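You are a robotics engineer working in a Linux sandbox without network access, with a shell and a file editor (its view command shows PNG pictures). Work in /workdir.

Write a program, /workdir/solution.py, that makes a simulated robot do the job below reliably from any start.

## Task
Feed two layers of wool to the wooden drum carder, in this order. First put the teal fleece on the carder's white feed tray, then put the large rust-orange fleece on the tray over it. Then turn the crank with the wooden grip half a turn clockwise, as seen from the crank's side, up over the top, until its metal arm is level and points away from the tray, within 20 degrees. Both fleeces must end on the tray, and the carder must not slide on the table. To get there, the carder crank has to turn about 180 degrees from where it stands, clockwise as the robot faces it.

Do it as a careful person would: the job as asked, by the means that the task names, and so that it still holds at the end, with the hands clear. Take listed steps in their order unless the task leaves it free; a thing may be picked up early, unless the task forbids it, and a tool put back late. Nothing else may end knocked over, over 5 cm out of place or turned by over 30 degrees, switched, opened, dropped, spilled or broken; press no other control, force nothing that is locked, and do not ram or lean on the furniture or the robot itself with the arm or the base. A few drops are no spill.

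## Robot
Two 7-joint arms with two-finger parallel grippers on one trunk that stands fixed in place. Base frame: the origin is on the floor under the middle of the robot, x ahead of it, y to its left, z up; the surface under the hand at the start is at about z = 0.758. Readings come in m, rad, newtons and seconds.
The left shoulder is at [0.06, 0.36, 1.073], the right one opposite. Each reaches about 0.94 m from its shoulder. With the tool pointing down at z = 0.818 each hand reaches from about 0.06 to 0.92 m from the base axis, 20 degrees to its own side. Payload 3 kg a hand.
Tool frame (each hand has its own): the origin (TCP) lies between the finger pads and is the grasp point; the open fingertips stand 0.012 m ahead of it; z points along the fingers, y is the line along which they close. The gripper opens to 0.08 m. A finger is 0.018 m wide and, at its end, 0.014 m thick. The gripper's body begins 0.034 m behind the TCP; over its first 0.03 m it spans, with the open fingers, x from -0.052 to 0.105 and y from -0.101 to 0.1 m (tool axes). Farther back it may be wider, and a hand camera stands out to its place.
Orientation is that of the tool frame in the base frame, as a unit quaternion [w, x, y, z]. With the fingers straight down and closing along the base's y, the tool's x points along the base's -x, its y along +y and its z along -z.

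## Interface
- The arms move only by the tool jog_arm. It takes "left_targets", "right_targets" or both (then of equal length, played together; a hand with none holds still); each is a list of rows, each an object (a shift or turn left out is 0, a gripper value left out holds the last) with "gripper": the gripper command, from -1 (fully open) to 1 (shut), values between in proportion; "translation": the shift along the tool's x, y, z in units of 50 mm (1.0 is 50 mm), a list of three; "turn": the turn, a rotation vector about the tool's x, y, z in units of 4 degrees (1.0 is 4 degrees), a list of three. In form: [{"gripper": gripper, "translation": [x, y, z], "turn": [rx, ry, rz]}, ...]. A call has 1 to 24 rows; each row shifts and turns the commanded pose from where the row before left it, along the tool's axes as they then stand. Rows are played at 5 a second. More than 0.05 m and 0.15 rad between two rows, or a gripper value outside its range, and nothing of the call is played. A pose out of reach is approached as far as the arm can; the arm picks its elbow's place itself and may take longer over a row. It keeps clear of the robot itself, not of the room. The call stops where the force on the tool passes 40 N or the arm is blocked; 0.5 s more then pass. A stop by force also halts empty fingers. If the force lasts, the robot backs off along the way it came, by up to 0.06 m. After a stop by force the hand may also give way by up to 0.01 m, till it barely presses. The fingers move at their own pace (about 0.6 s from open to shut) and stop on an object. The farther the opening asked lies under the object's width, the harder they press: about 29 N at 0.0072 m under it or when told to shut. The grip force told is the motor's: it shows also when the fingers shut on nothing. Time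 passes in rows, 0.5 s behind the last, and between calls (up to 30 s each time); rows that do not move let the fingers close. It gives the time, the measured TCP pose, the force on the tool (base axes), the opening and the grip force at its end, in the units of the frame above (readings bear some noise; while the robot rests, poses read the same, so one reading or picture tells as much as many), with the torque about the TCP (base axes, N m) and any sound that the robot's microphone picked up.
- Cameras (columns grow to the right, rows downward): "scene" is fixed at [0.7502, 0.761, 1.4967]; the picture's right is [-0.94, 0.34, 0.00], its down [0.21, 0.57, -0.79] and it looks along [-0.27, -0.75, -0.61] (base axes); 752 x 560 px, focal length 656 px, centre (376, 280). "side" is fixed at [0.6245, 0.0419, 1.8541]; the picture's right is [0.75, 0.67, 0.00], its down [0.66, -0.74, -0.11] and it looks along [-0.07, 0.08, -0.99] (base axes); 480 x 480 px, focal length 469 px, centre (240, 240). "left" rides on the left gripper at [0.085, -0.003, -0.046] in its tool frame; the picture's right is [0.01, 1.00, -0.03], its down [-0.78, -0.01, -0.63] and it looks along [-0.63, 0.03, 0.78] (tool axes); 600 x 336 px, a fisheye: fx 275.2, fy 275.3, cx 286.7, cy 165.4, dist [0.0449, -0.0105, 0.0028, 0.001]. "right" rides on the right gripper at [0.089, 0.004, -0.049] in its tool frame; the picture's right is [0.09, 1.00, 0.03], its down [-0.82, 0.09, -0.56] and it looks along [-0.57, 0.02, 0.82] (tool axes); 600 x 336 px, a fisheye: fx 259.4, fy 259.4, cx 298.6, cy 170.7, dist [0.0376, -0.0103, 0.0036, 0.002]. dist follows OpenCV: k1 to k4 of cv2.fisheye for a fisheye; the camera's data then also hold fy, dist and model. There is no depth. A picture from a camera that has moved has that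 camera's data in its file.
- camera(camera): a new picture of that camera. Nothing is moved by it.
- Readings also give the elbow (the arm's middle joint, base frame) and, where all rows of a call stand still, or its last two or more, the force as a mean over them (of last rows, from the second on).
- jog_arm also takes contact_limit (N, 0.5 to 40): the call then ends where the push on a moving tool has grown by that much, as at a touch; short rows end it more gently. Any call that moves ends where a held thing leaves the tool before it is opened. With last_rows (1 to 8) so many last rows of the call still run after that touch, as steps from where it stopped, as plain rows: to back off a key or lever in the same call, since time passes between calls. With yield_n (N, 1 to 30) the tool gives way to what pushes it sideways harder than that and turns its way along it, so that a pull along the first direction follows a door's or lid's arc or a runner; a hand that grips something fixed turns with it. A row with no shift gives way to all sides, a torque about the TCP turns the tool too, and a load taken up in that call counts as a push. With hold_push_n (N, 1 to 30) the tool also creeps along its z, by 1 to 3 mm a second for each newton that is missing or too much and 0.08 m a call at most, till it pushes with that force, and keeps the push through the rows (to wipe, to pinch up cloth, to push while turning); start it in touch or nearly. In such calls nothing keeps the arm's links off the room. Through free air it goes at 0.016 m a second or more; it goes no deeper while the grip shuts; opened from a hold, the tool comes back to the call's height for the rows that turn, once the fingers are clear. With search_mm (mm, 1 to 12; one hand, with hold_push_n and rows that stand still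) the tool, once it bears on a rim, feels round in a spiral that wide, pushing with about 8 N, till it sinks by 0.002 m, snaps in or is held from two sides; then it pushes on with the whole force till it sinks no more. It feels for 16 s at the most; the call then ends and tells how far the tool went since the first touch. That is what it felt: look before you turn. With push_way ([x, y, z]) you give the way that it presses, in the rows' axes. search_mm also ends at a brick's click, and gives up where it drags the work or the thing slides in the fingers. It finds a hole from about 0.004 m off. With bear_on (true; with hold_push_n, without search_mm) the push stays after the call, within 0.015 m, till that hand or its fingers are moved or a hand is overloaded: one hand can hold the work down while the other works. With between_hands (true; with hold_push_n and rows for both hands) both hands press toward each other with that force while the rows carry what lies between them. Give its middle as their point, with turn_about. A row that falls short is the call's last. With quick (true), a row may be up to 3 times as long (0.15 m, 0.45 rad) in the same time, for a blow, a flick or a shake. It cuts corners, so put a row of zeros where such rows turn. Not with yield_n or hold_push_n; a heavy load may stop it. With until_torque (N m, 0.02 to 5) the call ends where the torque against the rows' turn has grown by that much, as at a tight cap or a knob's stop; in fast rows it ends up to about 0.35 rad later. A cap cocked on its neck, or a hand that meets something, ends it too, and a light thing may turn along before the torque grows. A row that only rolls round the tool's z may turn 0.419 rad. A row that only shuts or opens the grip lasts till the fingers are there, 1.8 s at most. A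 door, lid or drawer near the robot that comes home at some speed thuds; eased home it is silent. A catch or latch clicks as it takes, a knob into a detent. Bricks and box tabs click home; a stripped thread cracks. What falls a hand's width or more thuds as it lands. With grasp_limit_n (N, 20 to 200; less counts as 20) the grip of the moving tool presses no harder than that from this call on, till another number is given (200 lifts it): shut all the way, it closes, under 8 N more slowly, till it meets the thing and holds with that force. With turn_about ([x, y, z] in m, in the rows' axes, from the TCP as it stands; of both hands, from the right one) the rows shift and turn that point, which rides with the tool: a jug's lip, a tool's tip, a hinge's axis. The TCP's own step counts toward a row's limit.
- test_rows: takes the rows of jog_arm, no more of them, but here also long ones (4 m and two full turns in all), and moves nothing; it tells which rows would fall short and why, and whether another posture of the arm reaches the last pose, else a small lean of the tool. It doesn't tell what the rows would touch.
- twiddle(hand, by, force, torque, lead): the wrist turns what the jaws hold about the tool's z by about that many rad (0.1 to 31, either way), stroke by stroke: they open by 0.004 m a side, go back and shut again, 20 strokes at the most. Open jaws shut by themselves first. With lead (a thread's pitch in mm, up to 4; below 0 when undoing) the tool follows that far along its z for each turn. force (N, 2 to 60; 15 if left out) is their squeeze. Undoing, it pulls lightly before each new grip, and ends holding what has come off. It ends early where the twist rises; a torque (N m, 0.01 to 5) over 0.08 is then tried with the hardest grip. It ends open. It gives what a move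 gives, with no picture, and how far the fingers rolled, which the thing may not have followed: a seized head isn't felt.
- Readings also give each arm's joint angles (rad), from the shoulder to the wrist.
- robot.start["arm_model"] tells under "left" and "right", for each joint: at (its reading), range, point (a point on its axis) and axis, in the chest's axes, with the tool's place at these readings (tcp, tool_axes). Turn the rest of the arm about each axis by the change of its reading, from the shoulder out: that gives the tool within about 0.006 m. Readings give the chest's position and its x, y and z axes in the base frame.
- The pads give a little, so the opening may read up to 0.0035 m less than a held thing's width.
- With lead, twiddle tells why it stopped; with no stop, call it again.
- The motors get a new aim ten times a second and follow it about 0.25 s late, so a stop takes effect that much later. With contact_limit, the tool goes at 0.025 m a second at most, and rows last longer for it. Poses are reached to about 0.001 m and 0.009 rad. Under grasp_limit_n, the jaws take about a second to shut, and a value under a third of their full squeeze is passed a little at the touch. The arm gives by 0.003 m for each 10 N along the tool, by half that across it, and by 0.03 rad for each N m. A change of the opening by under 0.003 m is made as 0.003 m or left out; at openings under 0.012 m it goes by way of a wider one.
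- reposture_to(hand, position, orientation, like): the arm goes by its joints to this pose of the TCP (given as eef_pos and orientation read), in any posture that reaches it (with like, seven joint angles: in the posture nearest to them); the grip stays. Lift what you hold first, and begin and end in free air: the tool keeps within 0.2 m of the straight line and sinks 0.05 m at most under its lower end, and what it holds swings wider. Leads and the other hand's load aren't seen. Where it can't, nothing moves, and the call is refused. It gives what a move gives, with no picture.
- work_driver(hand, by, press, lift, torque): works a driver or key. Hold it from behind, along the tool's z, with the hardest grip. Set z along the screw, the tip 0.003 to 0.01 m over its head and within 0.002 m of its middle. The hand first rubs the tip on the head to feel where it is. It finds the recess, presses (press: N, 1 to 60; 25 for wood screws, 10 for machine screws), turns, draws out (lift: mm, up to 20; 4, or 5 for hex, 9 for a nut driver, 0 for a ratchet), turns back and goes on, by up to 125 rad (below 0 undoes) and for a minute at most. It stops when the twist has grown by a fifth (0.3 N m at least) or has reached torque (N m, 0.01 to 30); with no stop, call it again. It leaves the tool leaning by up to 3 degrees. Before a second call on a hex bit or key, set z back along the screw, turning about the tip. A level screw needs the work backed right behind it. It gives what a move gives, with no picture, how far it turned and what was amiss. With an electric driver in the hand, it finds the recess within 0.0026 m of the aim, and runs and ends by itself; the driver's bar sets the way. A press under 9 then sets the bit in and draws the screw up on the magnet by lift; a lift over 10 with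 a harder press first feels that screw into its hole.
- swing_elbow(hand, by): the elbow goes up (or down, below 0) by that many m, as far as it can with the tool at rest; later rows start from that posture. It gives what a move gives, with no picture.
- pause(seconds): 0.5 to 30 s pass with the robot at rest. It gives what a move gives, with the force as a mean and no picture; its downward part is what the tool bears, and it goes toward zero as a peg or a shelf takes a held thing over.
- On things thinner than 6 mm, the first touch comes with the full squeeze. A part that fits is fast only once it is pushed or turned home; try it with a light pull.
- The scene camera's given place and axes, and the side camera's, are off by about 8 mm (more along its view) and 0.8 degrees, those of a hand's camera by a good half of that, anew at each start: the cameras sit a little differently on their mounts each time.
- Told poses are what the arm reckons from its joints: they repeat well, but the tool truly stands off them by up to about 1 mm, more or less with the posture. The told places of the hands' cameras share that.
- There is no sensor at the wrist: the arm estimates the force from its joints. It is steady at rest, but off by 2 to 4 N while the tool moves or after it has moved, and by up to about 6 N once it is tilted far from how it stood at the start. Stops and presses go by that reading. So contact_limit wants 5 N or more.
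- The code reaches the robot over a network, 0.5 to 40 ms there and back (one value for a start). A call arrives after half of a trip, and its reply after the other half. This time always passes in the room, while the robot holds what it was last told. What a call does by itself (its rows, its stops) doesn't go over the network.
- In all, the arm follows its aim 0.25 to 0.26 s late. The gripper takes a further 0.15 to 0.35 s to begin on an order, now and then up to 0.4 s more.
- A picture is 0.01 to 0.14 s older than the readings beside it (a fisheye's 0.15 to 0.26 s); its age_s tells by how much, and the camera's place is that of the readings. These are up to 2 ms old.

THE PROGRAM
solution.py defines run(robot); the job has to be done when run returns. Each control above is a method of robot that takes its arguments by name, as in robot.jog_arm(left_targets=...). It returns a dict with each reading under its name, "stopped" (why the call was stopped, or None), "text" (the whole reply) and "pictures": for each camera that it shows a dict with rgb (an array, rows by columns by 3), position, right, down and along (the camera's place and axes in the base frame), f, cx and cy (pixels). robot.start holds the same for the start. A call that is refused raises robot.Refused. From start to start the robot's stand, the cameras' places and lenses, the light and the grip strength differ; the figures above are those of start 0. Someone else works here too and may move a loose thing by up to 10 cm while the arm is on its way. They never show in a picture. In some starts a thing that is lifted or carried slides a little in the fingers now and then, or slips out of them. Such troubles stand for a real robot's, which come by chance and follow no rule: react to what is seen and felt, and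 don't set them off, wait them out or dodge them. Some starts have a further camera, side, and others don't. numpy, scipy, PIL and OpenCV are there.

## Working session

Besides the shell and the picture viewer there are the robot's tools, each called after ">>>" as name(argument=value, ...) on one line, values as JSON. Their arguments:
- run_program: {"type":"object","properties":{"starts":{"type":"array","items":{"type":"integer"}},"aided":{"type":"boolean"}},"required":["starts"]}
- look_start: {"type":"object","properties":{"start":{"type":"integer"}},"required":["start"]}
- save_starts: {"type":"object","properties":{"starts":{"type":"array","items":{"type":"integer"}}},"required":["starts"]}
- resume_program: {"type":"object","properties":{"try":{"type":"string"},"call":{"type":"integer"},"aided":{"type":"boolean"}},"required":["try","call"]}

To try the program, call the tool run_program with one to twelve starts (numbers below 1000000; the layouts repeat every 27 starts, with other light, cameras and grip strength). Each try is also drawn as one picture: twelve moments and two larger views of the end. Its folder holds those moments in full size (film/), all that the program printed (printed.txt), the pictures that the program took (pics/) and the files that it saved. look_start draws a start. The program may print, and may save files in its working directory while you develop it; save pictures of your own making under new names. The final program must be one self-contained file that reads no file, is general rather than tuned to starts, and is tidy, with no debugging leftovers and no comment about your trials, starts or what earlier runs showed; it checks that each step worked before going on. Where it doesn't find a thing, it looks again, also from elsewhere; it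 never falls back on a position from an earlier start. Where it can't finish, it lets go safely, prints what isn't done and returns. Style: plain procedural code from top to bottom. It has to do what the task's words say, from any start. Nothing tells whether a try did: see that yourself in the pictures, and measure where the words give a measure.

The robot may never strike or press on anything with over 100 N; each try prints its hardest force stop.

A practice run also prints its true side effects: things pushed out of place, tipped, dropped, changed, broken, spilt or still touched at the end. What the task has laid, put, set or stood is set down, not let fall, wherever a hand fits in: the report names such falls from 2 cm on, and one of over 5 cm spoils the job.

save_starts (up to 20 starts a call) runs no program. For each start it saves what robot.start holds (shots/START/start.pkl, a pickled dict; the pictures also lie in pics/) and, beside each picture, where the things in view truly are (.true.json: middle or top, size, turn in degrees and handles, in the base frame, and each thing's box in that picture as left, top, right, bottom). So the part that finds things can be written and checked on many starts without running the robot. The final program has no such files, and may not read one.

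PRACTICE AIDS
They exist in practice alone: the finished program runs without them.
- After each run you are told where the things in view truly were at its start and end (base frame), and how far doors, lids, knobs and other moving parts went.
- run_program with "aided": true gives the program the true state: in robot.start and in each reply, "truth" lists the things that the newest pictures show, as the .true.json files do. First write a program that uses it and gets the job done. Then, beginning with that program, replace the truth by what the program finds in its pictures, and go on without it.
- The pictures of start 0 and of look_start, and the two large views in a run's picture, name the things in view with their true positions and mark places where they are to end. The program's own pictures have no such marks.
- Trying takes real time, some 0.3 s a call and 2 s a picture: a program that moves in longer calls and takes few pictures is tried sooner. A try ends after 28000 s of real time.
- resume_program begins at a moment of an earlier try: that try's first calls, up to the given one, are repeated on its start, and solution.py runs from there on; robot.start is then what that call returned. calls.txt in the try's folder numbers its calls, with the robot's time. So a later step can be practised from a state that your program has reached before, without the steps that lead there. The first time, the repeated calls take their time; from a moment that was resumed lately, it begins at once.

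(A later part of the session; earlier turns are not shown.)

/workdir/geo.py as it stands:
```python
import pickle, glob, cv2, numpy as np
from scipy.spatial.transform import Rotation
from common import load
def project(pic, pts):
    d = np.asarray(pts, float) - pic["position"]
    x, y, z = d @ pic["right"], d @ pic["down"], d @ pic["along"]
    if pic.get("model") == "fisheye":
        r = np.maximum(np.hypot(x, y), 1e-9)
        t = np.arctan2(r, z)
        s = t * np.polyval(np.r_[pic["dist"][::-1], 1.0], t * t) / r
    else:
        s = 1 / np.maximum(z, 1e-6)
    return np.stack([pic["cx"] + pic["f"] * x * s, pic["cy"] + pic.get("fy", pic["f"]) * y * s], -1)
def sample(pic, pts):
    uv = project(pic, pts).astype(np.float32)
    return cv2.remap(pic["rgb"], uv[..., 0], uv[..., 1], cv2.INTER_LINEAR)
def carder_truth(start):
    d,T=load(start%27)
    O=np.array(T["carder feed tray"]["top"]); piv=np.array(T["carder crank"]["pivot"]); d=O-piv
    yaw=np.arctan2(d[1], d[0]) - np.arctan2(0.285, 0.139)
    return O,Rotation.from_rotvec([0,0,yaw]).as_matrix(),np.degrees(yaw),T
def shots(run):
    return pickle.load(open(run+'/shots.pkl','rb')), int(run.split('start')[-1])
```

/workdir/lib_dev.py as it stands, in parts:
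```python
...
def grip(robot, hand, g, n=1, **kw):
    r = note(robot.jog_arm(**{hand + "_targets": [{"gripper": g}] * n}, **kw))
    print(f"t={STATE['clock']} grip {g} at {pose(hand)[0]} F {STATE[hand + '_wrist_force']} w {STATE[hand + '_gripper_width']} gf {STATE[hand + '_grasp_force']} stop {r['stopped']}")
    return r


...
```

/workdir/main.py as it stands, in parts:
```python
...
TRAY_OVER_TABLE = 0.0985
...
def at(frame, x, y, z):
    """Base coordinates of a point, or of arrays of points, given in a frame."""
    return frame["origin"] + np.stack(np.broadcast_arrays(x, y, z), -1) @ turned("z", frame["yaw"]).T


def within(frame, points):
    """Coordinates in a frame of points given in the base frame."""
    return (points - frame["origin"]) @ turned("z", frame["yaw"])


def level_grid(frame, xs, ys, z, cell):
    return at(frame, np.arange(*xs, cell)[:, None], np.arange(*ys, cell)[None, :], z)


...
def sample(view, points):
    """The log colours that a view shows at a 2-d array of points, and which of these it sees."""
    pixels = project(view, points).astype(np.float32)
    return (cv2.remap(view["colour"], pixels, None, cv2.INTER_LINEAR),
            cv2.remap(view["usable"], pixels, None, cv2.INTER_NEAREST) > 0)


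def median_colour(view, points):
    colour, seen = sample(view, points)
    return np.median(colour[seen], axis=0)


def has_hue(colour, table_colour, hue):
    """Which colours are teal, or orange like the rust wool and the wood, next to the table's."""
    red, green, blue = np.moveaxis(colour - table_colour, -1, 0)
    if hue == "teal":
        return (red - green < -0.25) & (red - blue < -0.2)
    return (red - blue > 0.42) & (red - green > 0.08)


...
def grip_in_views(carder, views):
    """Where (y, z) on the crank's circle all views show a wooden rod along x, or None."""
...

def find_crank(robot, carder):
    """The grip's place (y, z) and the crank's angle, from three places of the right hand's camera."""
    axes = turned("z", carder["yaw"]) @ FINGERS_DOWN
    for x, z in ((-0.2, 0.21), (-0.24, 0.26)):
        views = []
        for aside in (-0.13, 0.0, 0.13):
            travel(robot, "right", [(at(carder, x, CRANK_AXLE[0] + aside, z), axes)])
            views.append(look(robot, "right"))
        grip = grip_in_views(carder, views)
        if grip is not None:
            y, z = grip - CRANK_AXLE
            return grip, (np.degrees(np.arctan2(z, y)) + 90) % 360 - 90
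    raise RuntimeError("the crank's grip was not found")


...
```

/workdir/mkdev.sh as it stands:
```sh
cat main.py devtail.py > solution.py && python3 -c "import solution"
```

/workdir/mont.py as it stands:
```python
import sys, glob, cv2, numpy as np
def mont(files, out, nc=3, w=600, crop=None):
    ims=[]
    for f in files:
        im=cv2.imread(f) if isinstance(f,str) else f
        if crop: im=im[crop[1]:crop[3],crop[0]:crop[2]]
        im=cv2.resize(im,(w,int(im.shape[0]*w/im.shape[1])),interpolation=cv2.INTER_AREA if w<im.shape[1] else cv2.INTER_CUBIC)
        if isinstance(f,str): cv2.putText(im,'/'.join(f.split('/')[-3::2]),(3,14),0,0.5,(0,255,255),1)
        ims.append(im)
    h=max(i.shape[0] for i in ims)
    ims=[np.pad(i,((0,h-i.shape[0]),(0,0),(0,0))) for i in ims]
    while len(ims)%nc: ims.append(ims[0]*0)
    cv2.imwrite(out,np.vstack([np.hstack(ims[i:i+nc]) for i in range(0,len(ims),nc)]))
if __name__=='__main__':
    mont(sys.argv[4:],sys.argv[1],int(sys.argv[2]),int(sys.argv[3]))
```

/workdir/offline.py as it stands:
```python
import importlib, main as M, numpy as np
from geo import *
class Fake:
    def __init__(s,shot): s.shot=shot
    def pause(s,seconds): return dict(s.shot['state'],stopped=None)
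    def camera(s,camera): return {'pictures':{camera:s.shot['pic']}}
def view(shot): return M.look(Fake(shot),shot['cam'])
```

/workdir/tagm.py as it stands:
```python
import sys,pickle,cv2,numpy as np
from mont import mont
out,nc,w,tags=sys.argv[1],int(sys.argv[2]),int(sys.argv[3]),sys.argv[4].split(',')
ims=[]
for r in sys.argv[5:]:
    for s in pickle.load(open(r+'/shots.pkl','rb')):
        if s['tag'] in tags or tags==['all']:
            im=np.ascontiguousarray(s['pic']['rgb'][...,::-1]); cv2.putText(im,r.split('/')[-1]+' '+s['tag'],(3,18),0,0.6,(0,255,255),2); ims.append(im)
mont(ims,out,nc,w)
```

View /workdir/runs/006_start44/film.png

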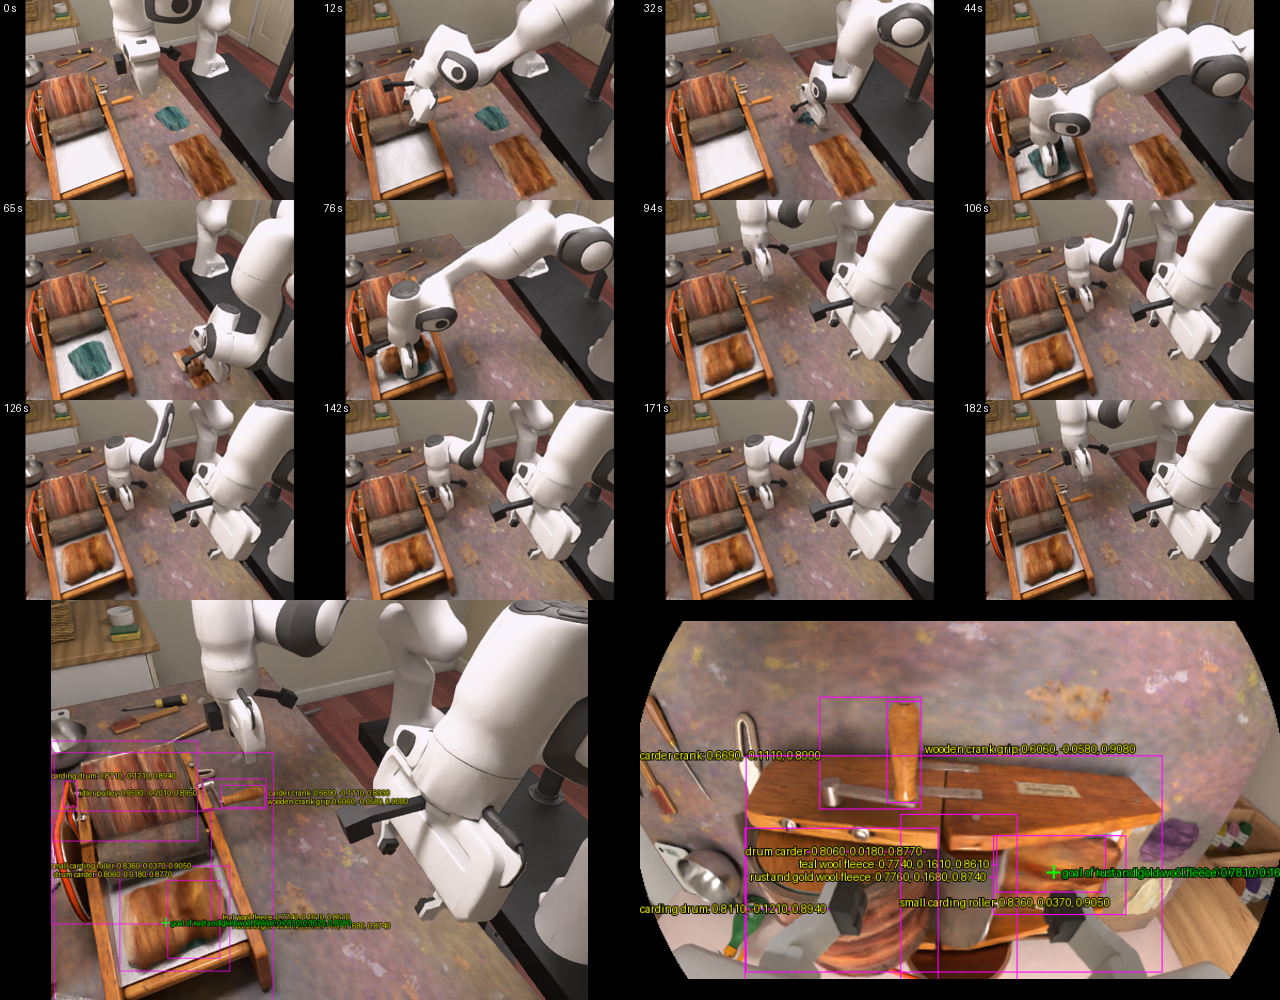

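```bash
cd /workdir && cat > t5.py <<'E'
from offline import *
import glob,sys
from mont import mont
from scipy import ndimage
ims=[]
for run in sorted(glob.glob('runs/006*')):
    S,st=shots(run)
    O,C,yaw,T=carder_truth(st); yaw+=0.17
    c=dict(origin=O,yaw=yaw)
    K=[s for s in S if s['tag']=='find_crank']
    for k in (0,3):
        vs=[view(s) for s in K[k:k+3]]
        tr=[t for s in K[k:k+3] for t in s['truth'] if t['name']=='wooden crank grip'][0]
        g=M.grip_in_views(c,vs); t=M.within(c,np.array(tr['centre']))
        print(st,k,np.round((g-t[1:])*1000,1))
        y, z = np.meshgrid(*(np.arange(-0.05, 0.05, 0.0005) + middle for middle in t[1:]))
        row=[sample(v,M.at(c,-0.215,y,z[::-1]))[...,::-1].copy() for v in vs]
        m=np.zeros_like(row[0])
        for i,v in enumerate(vs):
            tc=M.median_colour(v, M.level_grid(c, (-0.35, -0.15), (-0.6, 0.1), -M.TRAY_OVER_TABLE, 0.005))
            col=M.sample(v,M.at(c,-0.215,y,z[::-1]))[0]
            m[...,i]=255*(M.has_hue(col,tc,'orange')|(col[...,0]>np.log(235)))
        row.append(m)
        for r in row: cv2.circle(r,(100,100),26,(0,0,0),1)
        ims.append(np.hstack(row))
mont(ims,'v/a.png',2,800)
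E
python3 t5.py; grep -h "swing_crank>touch\|swing_crank>set" runs/006_start4[0-35]/log.txt | cut -c1-150
```

```text
40 0 [-7.7 -1.9]
40 3 [-7.2  2. ]
41 0 [-0.5  8.8]
41 3 [-0.7  7.4]
42 0 [-0.1 -0.1]
42 3 [-0.8 -0.1]
43 0 [-0.3 -1.1]
43 3 [0.8 4.8]
44 0 [ -2.7 -13.2]
44 3 [ -3.4 -12.8]
45 0 [-3.8  3.6]
45 3 [-4.1  1.1]
65 t=99.8 turn_crank>swing_crank>touch_down r [0.5562, -0.1149, 0.8855] F[-0.6, 1.0, 1.0] w0.0799 g0.1  
66 t=100.9 turn_crank>swing_crank>set_fingers r [0.5562, -0.1149, 0.8855] F[-0.7, 0.9, 0.8] w0.048 g0.1  
67 t=104.6 turn_crank>swing_crank>set_fingers r [0.5552, -0.1077, 0.8851] F[-0.3, 1.7, 1.5] w0.0263 g19.2  
65 t=100.3 turn_crank>swing_crank>touch_down r [0.5756, -0.1216, 0.8937] F[-1.6, -2.1, 0.6] w0.0799 g0.1  
66 t=101.4 turn_crank>swing_crank>set_fingers r [0.5757, -0.1216, 0.8938] F[-1.4, -2.0, 0.4] w0.0481 g0.0  
67 t=105.2 turn_crank>swing_crank>set_fingers r [0.5755, -0.1202, 0.8943] F[-1.8, 0.6, -0.4] w0.0263 g17.3  
65 t=103.7 turn_crank>swing_crank>touch_down r [0.5669, -0.0704, 0.9051] F[1.2, 0.8, -2.2] w0.0799 g0.1  
66 t=104.8 turn_crank>swing_crank>set_fingers r [0.5669, -0.0704, 0.9051] F[1.3, 0.8, -2.2] w0.0479 g0.2  
67 t=108.5 turn_crank>swing_crank>set_fingers r [0.5669, -0.0703, 0.9052] F[1.4, 0.7, -1.9] w0.0264 g18.7  
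65 t=102.6 turn_crank>swing_crank>touch_down r [0.6027, -0.1846, 0.9052] F[0.5, 1.3, -0.7] w0.08 g0.1  
66 t=103.7 turn_crank>swing_crank>set_fingers r [0.6028, -0.1846, 0.9052] F[0.6, 1.4, -0.6] w0.048 g0.1  
67 t=107.6 turn_crank>swing_crank>set_fingers r [0.6028, -0.1846, 0.9052] F[0.8, 1.4, -0.5] w0.0264 g16.7  
65 t=103.8 turn_crank>swing_crank>touch_down r [0.541, -0.2305, 0.9036] F[1.9, 0.6, 1.3] w0.08 g0.2  
66 t=104.9 turn_crank>swing_crank>set_fingers r [0.541, -0.2305, 0.9036] F[1.9, 0.6, 1.2] w0.048 g0.0  
67 t=108.6 turn_crank>swing_crank>set_fingers r [0.5409, -0.2274, 0.9035] F[1.6, 2.8, 0.6] w0.0264 g19.0  
```

View /workdir/v/a.png

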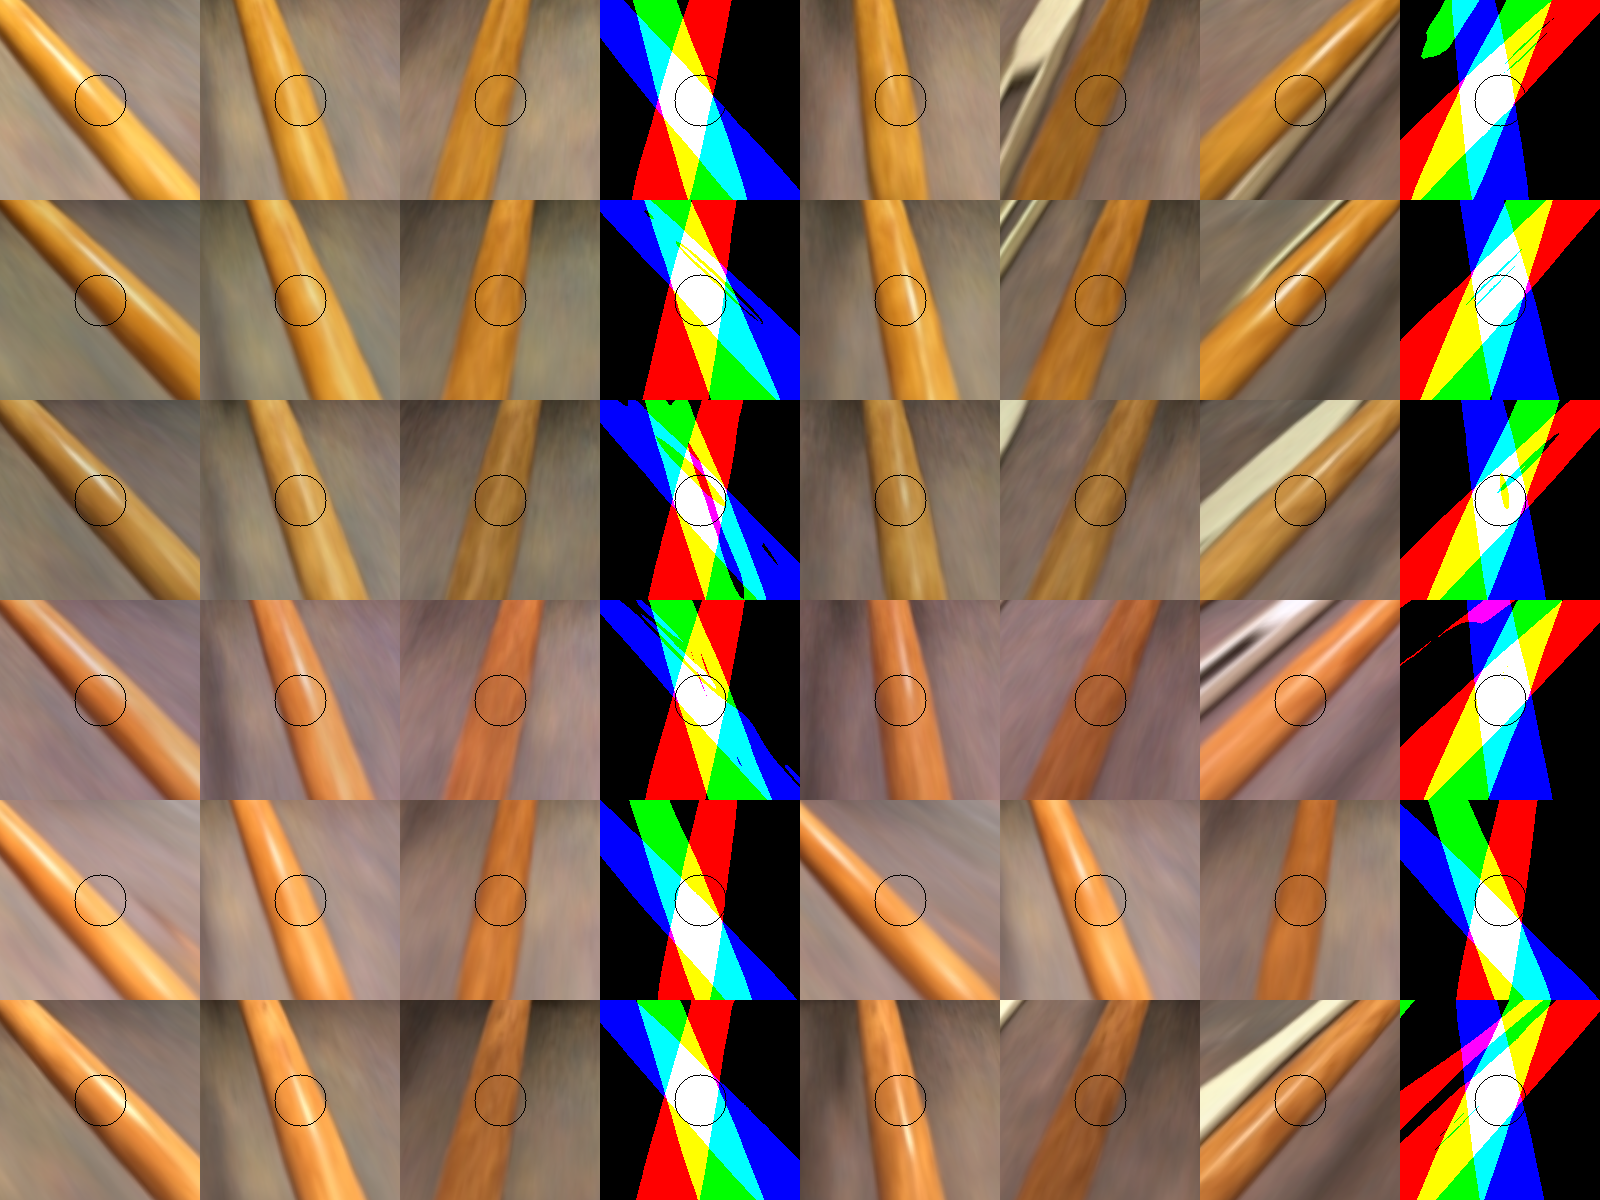

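```bash
cd /workdir && cat > t6.py <<'E'
from offline import *
import glob,sys,time
from scipy import ndimage
def err(carder,views,xs,ys,hp=4):
    def agreement(error):
        points=M.level_grid(carder,xs,ys,error-M.TRAY_OVER_TABLE,0.002)
        grains=[M.sample(v,points)[0] for v in views]
        grains=[np.clip(g-cv2.GaussianBlur(g,(0,0),hp),-0.03,0.03).ravel() for g in grains]
        return np.corrcoef(grains).mean()
    es=np.arange(-0.025,0.0251,0.001); a=[agreement(e) for e in es]
    return es[np.argmax(a)],(max(a)*9-3)/6,(min(a)*9-3)/6
for run in sorted(glob.glob('runs/006*')):
    S,st=shots(run)
    O,C,yaw,T=carder_truth(st); yaw+=0.17
    c=dict(origin=O,yaw=yaw)
    K=[s for s in S if s['tag']=='find_crank']
    for k in (0,3):
        vs=[view(s) for s in K[k:k+3]]
        tr=[t for s in K[k:k+3] for t in s['truth'] if t['name']=='wooden crank grip'][0]
        g=M.grip_in_views(c,vs); t=M.within(c,np.array(tr['centre']))
        print(st,k,np.round((g-t[1:])*1000,1),[np.round(np.array(err(c,vs,xs,ys))*[1000,1,1],2).tolist() for xs,ys in (((-0.25,-0.14),(-0.4,-0.1)),((-0.25,-0.14),(-0.5,0.0)))])
E
python3 t6.py
```

```text
40 0 [-7.7 -1.9] [[-2.0, 0.62, 0.22], [0.0, 0.54, 0.21]]
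40 3 [-7.2  2. ] [[-2.0, 0.74, 0.33], [1.0, 0.59, 0.21]]
41 0 [-0.5  8.8] [[8.0, 0.61, 0.2], [8.0, 0.6, 0.17]]
41 3 [-0.7  7.4] [[9.0, 0.74, 0.25], [9.0, 0.65, 0.17]]
42 0 [-0.1 -0.1] [[-1.0, 0.65, 0.23], [-1.0, 0.63, 0.2]]
42 3 [-0.8 -0.1] [[0.0, 0.76, 0.31], [0.0, 0.69, 0.26]]
43 0 [-0.3 -1.1] [[4.0, 0.63, 0.2], [5.0, 0.63, 0.18]]
43 3 [0.8 4.8] [[5.0, 0.74, 0.24], [5.0, 0.67, 0.19]]
44 0 [ -2.7 -13.2] [[-14.0, 0.64, 0.15], [-13.0, 0.63, 0.14]]
44 3 [ -3.4 -12.8] [[-14.0, 0.66, 0.15], [-13.0, 0.63, 0.12]]
45 0 [-3.8  3.6] [[2.0, 0.55, 0.26], [2.0, 0.55, 0.24]]
45 3 [-4.1  1.1] [[3.0, 0.69, 0.29], [3.0, 0.62, 0.23]]
```

```bash
cd /workdir && python3 tagm.py v/a.png 4 450 feed runs/006_* ; sed -n '1,56p' runs/006_start42/log.txt | cut -c1-150
```

```text
1 t=3.5 find_carder>travel r [0.3812, -0.6187, 1.1498] F[1.0, -1.9, -2.3] w0.0799 g0.0  
2 t=6.5 find_carder>travel l [0.55, 0.1196, 1.2204] F[2.4, 0.6, -0.4] w0.0799 g0.1  
3 t=9.4 find_carder>travel l [0.6204, 0.0609, 1.2493] F[3.1, 1.8, 0.0] w0.0799 g0.1  
5 PIC#0 find_carder [('teal', [0.381, 0.012, 0.771], 1.0), ('rust', [0.406, 0.281, 0.771], 1.0)]
6 t=12.7 find_carder>travel l [0.7304, 0.1084, 1.0564] F[2.5, -2.4, -0.3] w0.0799 g0.1  
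8 PIC#1 find_carder [('teal', [0.381, 0.012, 0.771], 1.0), ('rust', [0.406, 0.281, 0.771], 1.0)]
9 t=14.9 find_carder>travel l [0.7394, 0.2057, 1.0721] F[2.1, -0.1, -0.3] w0.0799 g0.1  
11 PIC#2 find_carder [('teal', [0.381, 0.012, 0.771], 1.0), ('rust', [0.406, 0.281, 0.771], 1.0), ('plum', [0.854, 0.449, 0.771], 1.0)]
12 t=18.3 feed>search_table>travel l [0.4311, 0.1443, 1.1499] F[2.2, -1.7, -1.0] w0.0799 g0.0  
14 PIC#3 feed>search_table [('teal', [0.381, 0.012, 0.771], 1.0), ('rust', [0.406, 0.281, 0.771], 1.0)]
15 t=21.2 feed>come_down_on>travel l [0.3831, 0.0137, 0.9673] F[2.7, -0.4, -0.6] w0.0799 g0.1  
17 PIC#4 feed>come_down_on [('teal', [0.381, 0.012, 0.771], 1.0), ('rust', [0.406, 0.281, 0.771], 1.0)]
18 t=23.6 feed>come_down_on>travel l [0.3824, 0.0168, 0.828] F[1.8, 0.2, 0.9] w0.0799 g0.1  
20 PIC#5 feed>come_down_on [('teal', [0.381, 0.012, 0.771], 1.0), ('rust', [0.406, 0.281, 0.771], 1.0)]
21 t=27.9 feed>pinch_up>touch_down l [0.3826, 0.0174, 0.7857] F[1.8, -0.5, 3.5] w0.0799 g0.1 stopped in row 13 (left hand): the force on the tool chan
22 t=32.3 feed>pinch_up>set_fingers l [0.3824, 0.0174, 0.7854] F[2.9, 0.2, 5.1] w0.0043 g23.7  
23 t=37.0 feed>carry_to_tray l [0.793, 0.1307, 1.015] F[2.9, 0.6, 0.7] w0.0043 g23.5  
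24 t=39.3 feed>lay_flat l [0.7914, 0.1294, 0.9309] F[2.1, -1.2, 0.1] w0.004 g39.3  
25 t=42.6 feed>lay_flat>touch_down l [0.7921, 0.1295, 0.8863] F[2.2, -0.5, 2.4] w0.004 g38.5 stopped in row 14 (left hand): the force on the tool chan
26 t=43.4 feed>lay_flat>shift l [0.7921, 0.1292, 0.8881] F[1.9, 0.6, 1.0] w0.004 g39.2  
27 t=44.7 feed>lay_flat>set_fingers l [0.792, 0.1294, 0.8884] F[1.8, 0.6, 0.7] w0.0799 g0.1  
28 t=45.9 feed>shift l [0.792, 0.1293, 0.9475] F[2.5, 0.2, -0.1] w0.0799 g0.2  
29 t=46.6 feed>set_fingers l [0.7922, 0.1293, 0.9477] F[2.3, 0.4, 0.5] w0.0799 g0.1  
30 t=47.9 feed>travel l [0.7324, 0.1358, 1.0695] F[1.7, -0.8, 0.7] w0.0799 g0.0  
32 PIC#6 feed [('teal', [0.792, 0.127, 0.872], 0.86), ('rust', [0.406, 0.281, 0.771], 1.0), ('plum', [0.854, 0.449, 0.771], 1.0)]
33 t=51.2 feed>search_table>travel l [0.432, 0.1456, 1.1476] F[2.8, 0.8, -0.8] w0.0799 g0.0  
35 PIC#7 feed>search_table [('teal', [0.792, 0.127, 0.872], 0.86), ('rust', [0.406, 0.281, 0.771], 1.0)]
36 t=54.0 feed>come_down_on>travel l [0.4111, 0.2796, 0.968] F[1.8, 1.1, 0.0] w0.0799 g0.1  
38 PIC#8 feed>come_down_on [('teal', [0.792, 0.127, 0.872], 0.86), ('rust', [0.406, 0.281, 0.771], 1.0)]
39 t=57.2 feed>come_down_on>travel l [0.4146, 0.3077, 0.8278] F[3.4, 2.0, -1.3] w0.0799 g0.0  
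41 PIC#9 feed>come_down_on [('teal', [0.792, 0.127, 0.872], 0.86), ('rust', [0.406, 0.281, 0.771], 1.0)]
42 t=61.5 feed>pinch_up>touch_down l [0.4141, 0.3074, 0.7862] F[3.5, 0.2, 3.3] w0.0799 g0.1 stopped in row 13 (left hand): the force on the tool chang
43 t=66.0 feed>pinch_up>set_fingers l [0.4139, 0.3071, 0.7859] F[2.9, -1.2, 5.3] w0.004 g39.0  
44 t=71.9 feed>carry_to_tray l [0.7937, 0.1323, 1.0893] F[0.8, -0.4, 0.9] w0.004 g38.4  
45 t=73.5 feed>lay_along l [0.7858, 0.066, 1.0287] F[3.1, -1.2, -0.6] w0.004 g39.1  
46 t=77.6 feed>lay_along l [0.7941, 0.1534, 0.9298] F[2.2, 0.6, 0.8] w0.004 g39.1  
47 t=79.7 feed>lay_along l [0.7945, 0.1631, 0.897] F[3.1, -0.3, 1.4] w0.004 g38.7  
48 t=80.9 feed>lay_along>set_fingers l [0.7944, 0.1633, 0.8962] F[2.2, 0.5, 1.1] w0.0399 g0.1  
49 t=82.0 feed>shift l [0.7947, 0.1628, 0.9556] F[4.1, 0.7, -0.1] w0.0399 g0.0  
50 t=83.2 feed>set_fingers l [0.7948, 0.1631, 0.9554] F[3.7, 1.9, -0.2] w0.0799 g0.0  
51 t=84.7 feed>travel l [0.7315, 0.1364, 1.0694] F[3.6, -1.3, 0.5] w0.0799 g0.0  
53 PIC#10 feed [('teal', [0.792, 0.113, 0.871], 0.86), ('rust', [0.785, 0.119, 0.887], 0.52), ('plum', [0.854, 0.449, 0.771], 1.0)]
54 t=88.4 turn_crank>travel l [0.4989, 0.4187, 1.1498] F[4.4, -0.7, -0.9] w0.0799 g0.1  
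55 t=91.7 turn_crank>find_crank>travel r [0.5509, -0.2852, 1.0802] F[0.5, -0.8, -1.6] w0.0799 g0.0  
57 PIC#11 turn_crank>find_crank [('teal', [0.792, 0.113, 0.871], 0.86), ('rust', [0.785, 0.119, 0.887], 0.52)]
58 t=94.9 turn_crank>find_crank>travel r [0.565, -0.1532, 1.0787] F[0.1, -1.1, -2.3] w0.0799 g0.1  
60 PIC#12 turn_crank>find_crank [('teal', [0.792, 0.113, 0.871], 0.86), ('rust', [0.785, 0.119, 0.887], 0.52)]
61 t=97.3 turn_crank>find_crank>travel r [0.5766, -0.0243, 1.0797] F[2.3, -2.3, -1.9] w0.0799 g0.0  
63 PIC#13 turn_crank>find_crank [('teal', [0.792, 0.113, 0.871], 0.86), ('rust', [0.785, 0.119, 0.887], 0.52)]
64 t=100.3 turn_crank>swing_crank>travel r [0.567, -0.0711, 0.9436] F[2.4, -1.0, -1.9] w0.0799 g0.1  
65 t=103.7 turn_crank>swing_crank>touch_down r [0.5669, -0.0704, 0.9051] F[1.2, 0.8, -2.2] w0.0799 g0.1  
66 t=104.8 turn_crank>swing_crank>set_fingers r [0.5669, -0.0704, 0.9051] F[1.3, 0.8, -2.2] w0.0479 g0.2  
67 t=108.5 turn_crank>swing_crank>set_fingers r [0.5669, -0.0703, 0.9052] F[1.4, 0.7, -1.9] w0.0264 g18.7  
68 t=109.5 turn_crank>swing_crank r [0.5669, -0.0714, 0.9184] F[0.7, 0.9, -4.8] w0.0264 g19.0  
69 t=110.4 turn_crank>swing_crank r [0.5666, -0.0748, 0.9322] F[1.2, -0.5, -3.8] w0.0264 g19.2  
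70 t=111.4 turn_crank>swing_crank r [0.5659, -0.0804, 0.9454] F[1.8, -2.2, -3.0] w0.0264 g18.7  
```

View /workdir/v/a.png

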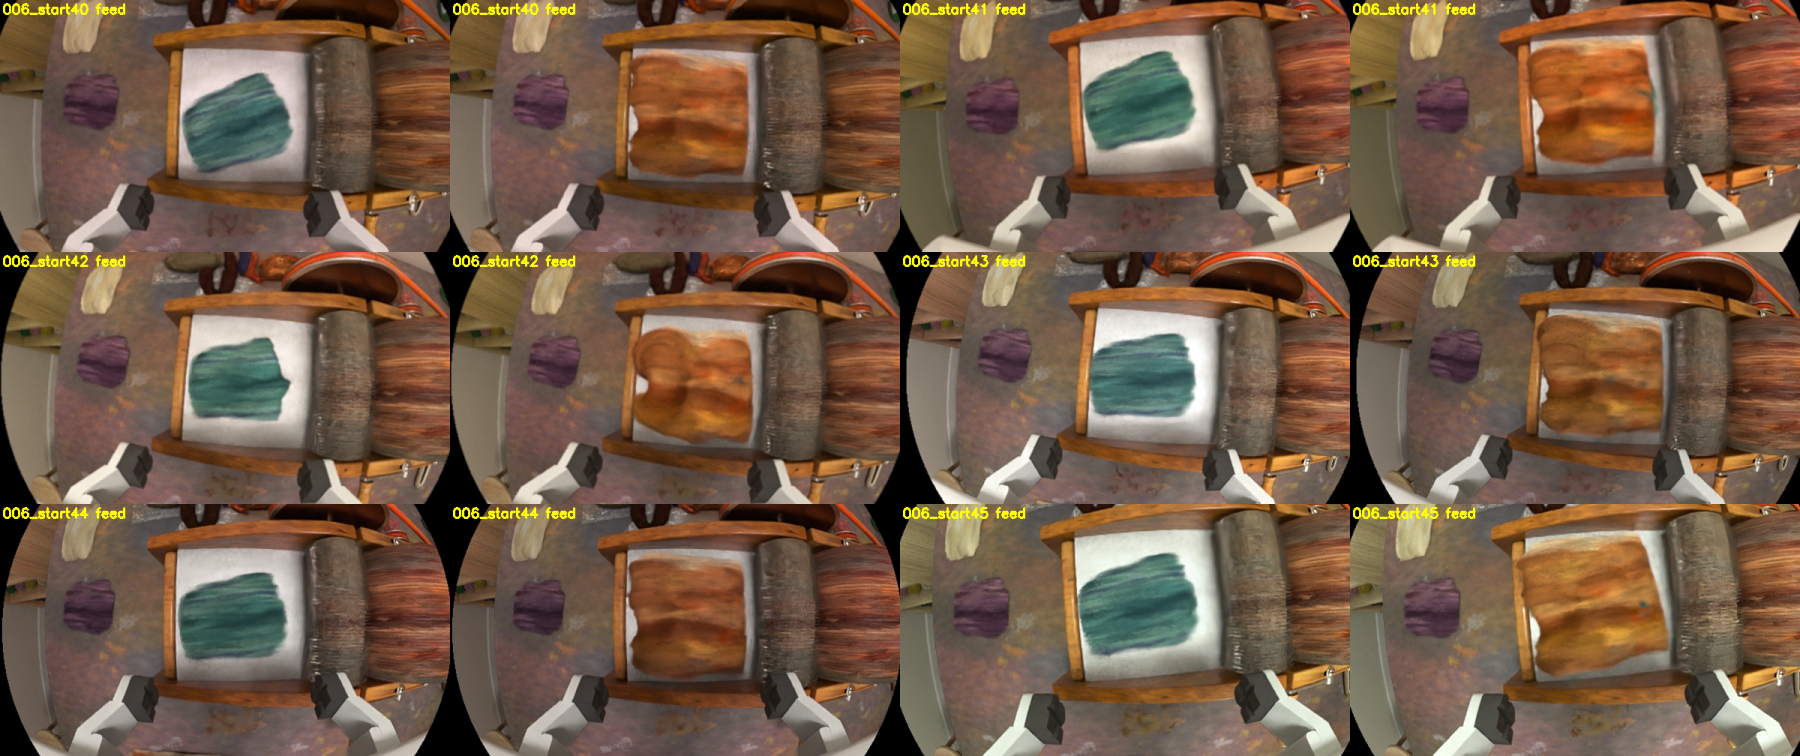

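```bash
cd /workdir && python3 - <<'E'
s=open('main.py').read()
s=s.replace('''def find_crank(robot, carder):''','''def height_error(carder, views):
    """How much too high a camera sees things: the table's grain matches that far over its felt height."""
    def agreement(error):
        points = level_grid(carder, (-0.25, -0.14), (-0.45, -0.05), error - TRAY_OVER_TABLE, 0.002)
        colours = [sample(view, points)[0] for view in views]
        grains = [np.clip(colour - cv2.GaussianBlur(colour, (0, 0), 4), -0.03, 0.03) for colour in colours]
        return np.corrcoef([grain.ravel() for grain in grains]).mean()

    return max(np.arange(-0.025, 0.026, 0.001), key=agreement)


def find_crank(robot, carder):''')
s=s.replace("for aside in (-0.13, 0.0, 0.13):","for aside in (-0.10, 0.02, 0.14):")
s=s.replace('''        if grip is not None:
''','''        if grip is not None:
            grip[1] -= height_error(carder, views)
''')
open('main.py','w').write(s)
E
sh mkdev.sh
```

```text
(no output)
```

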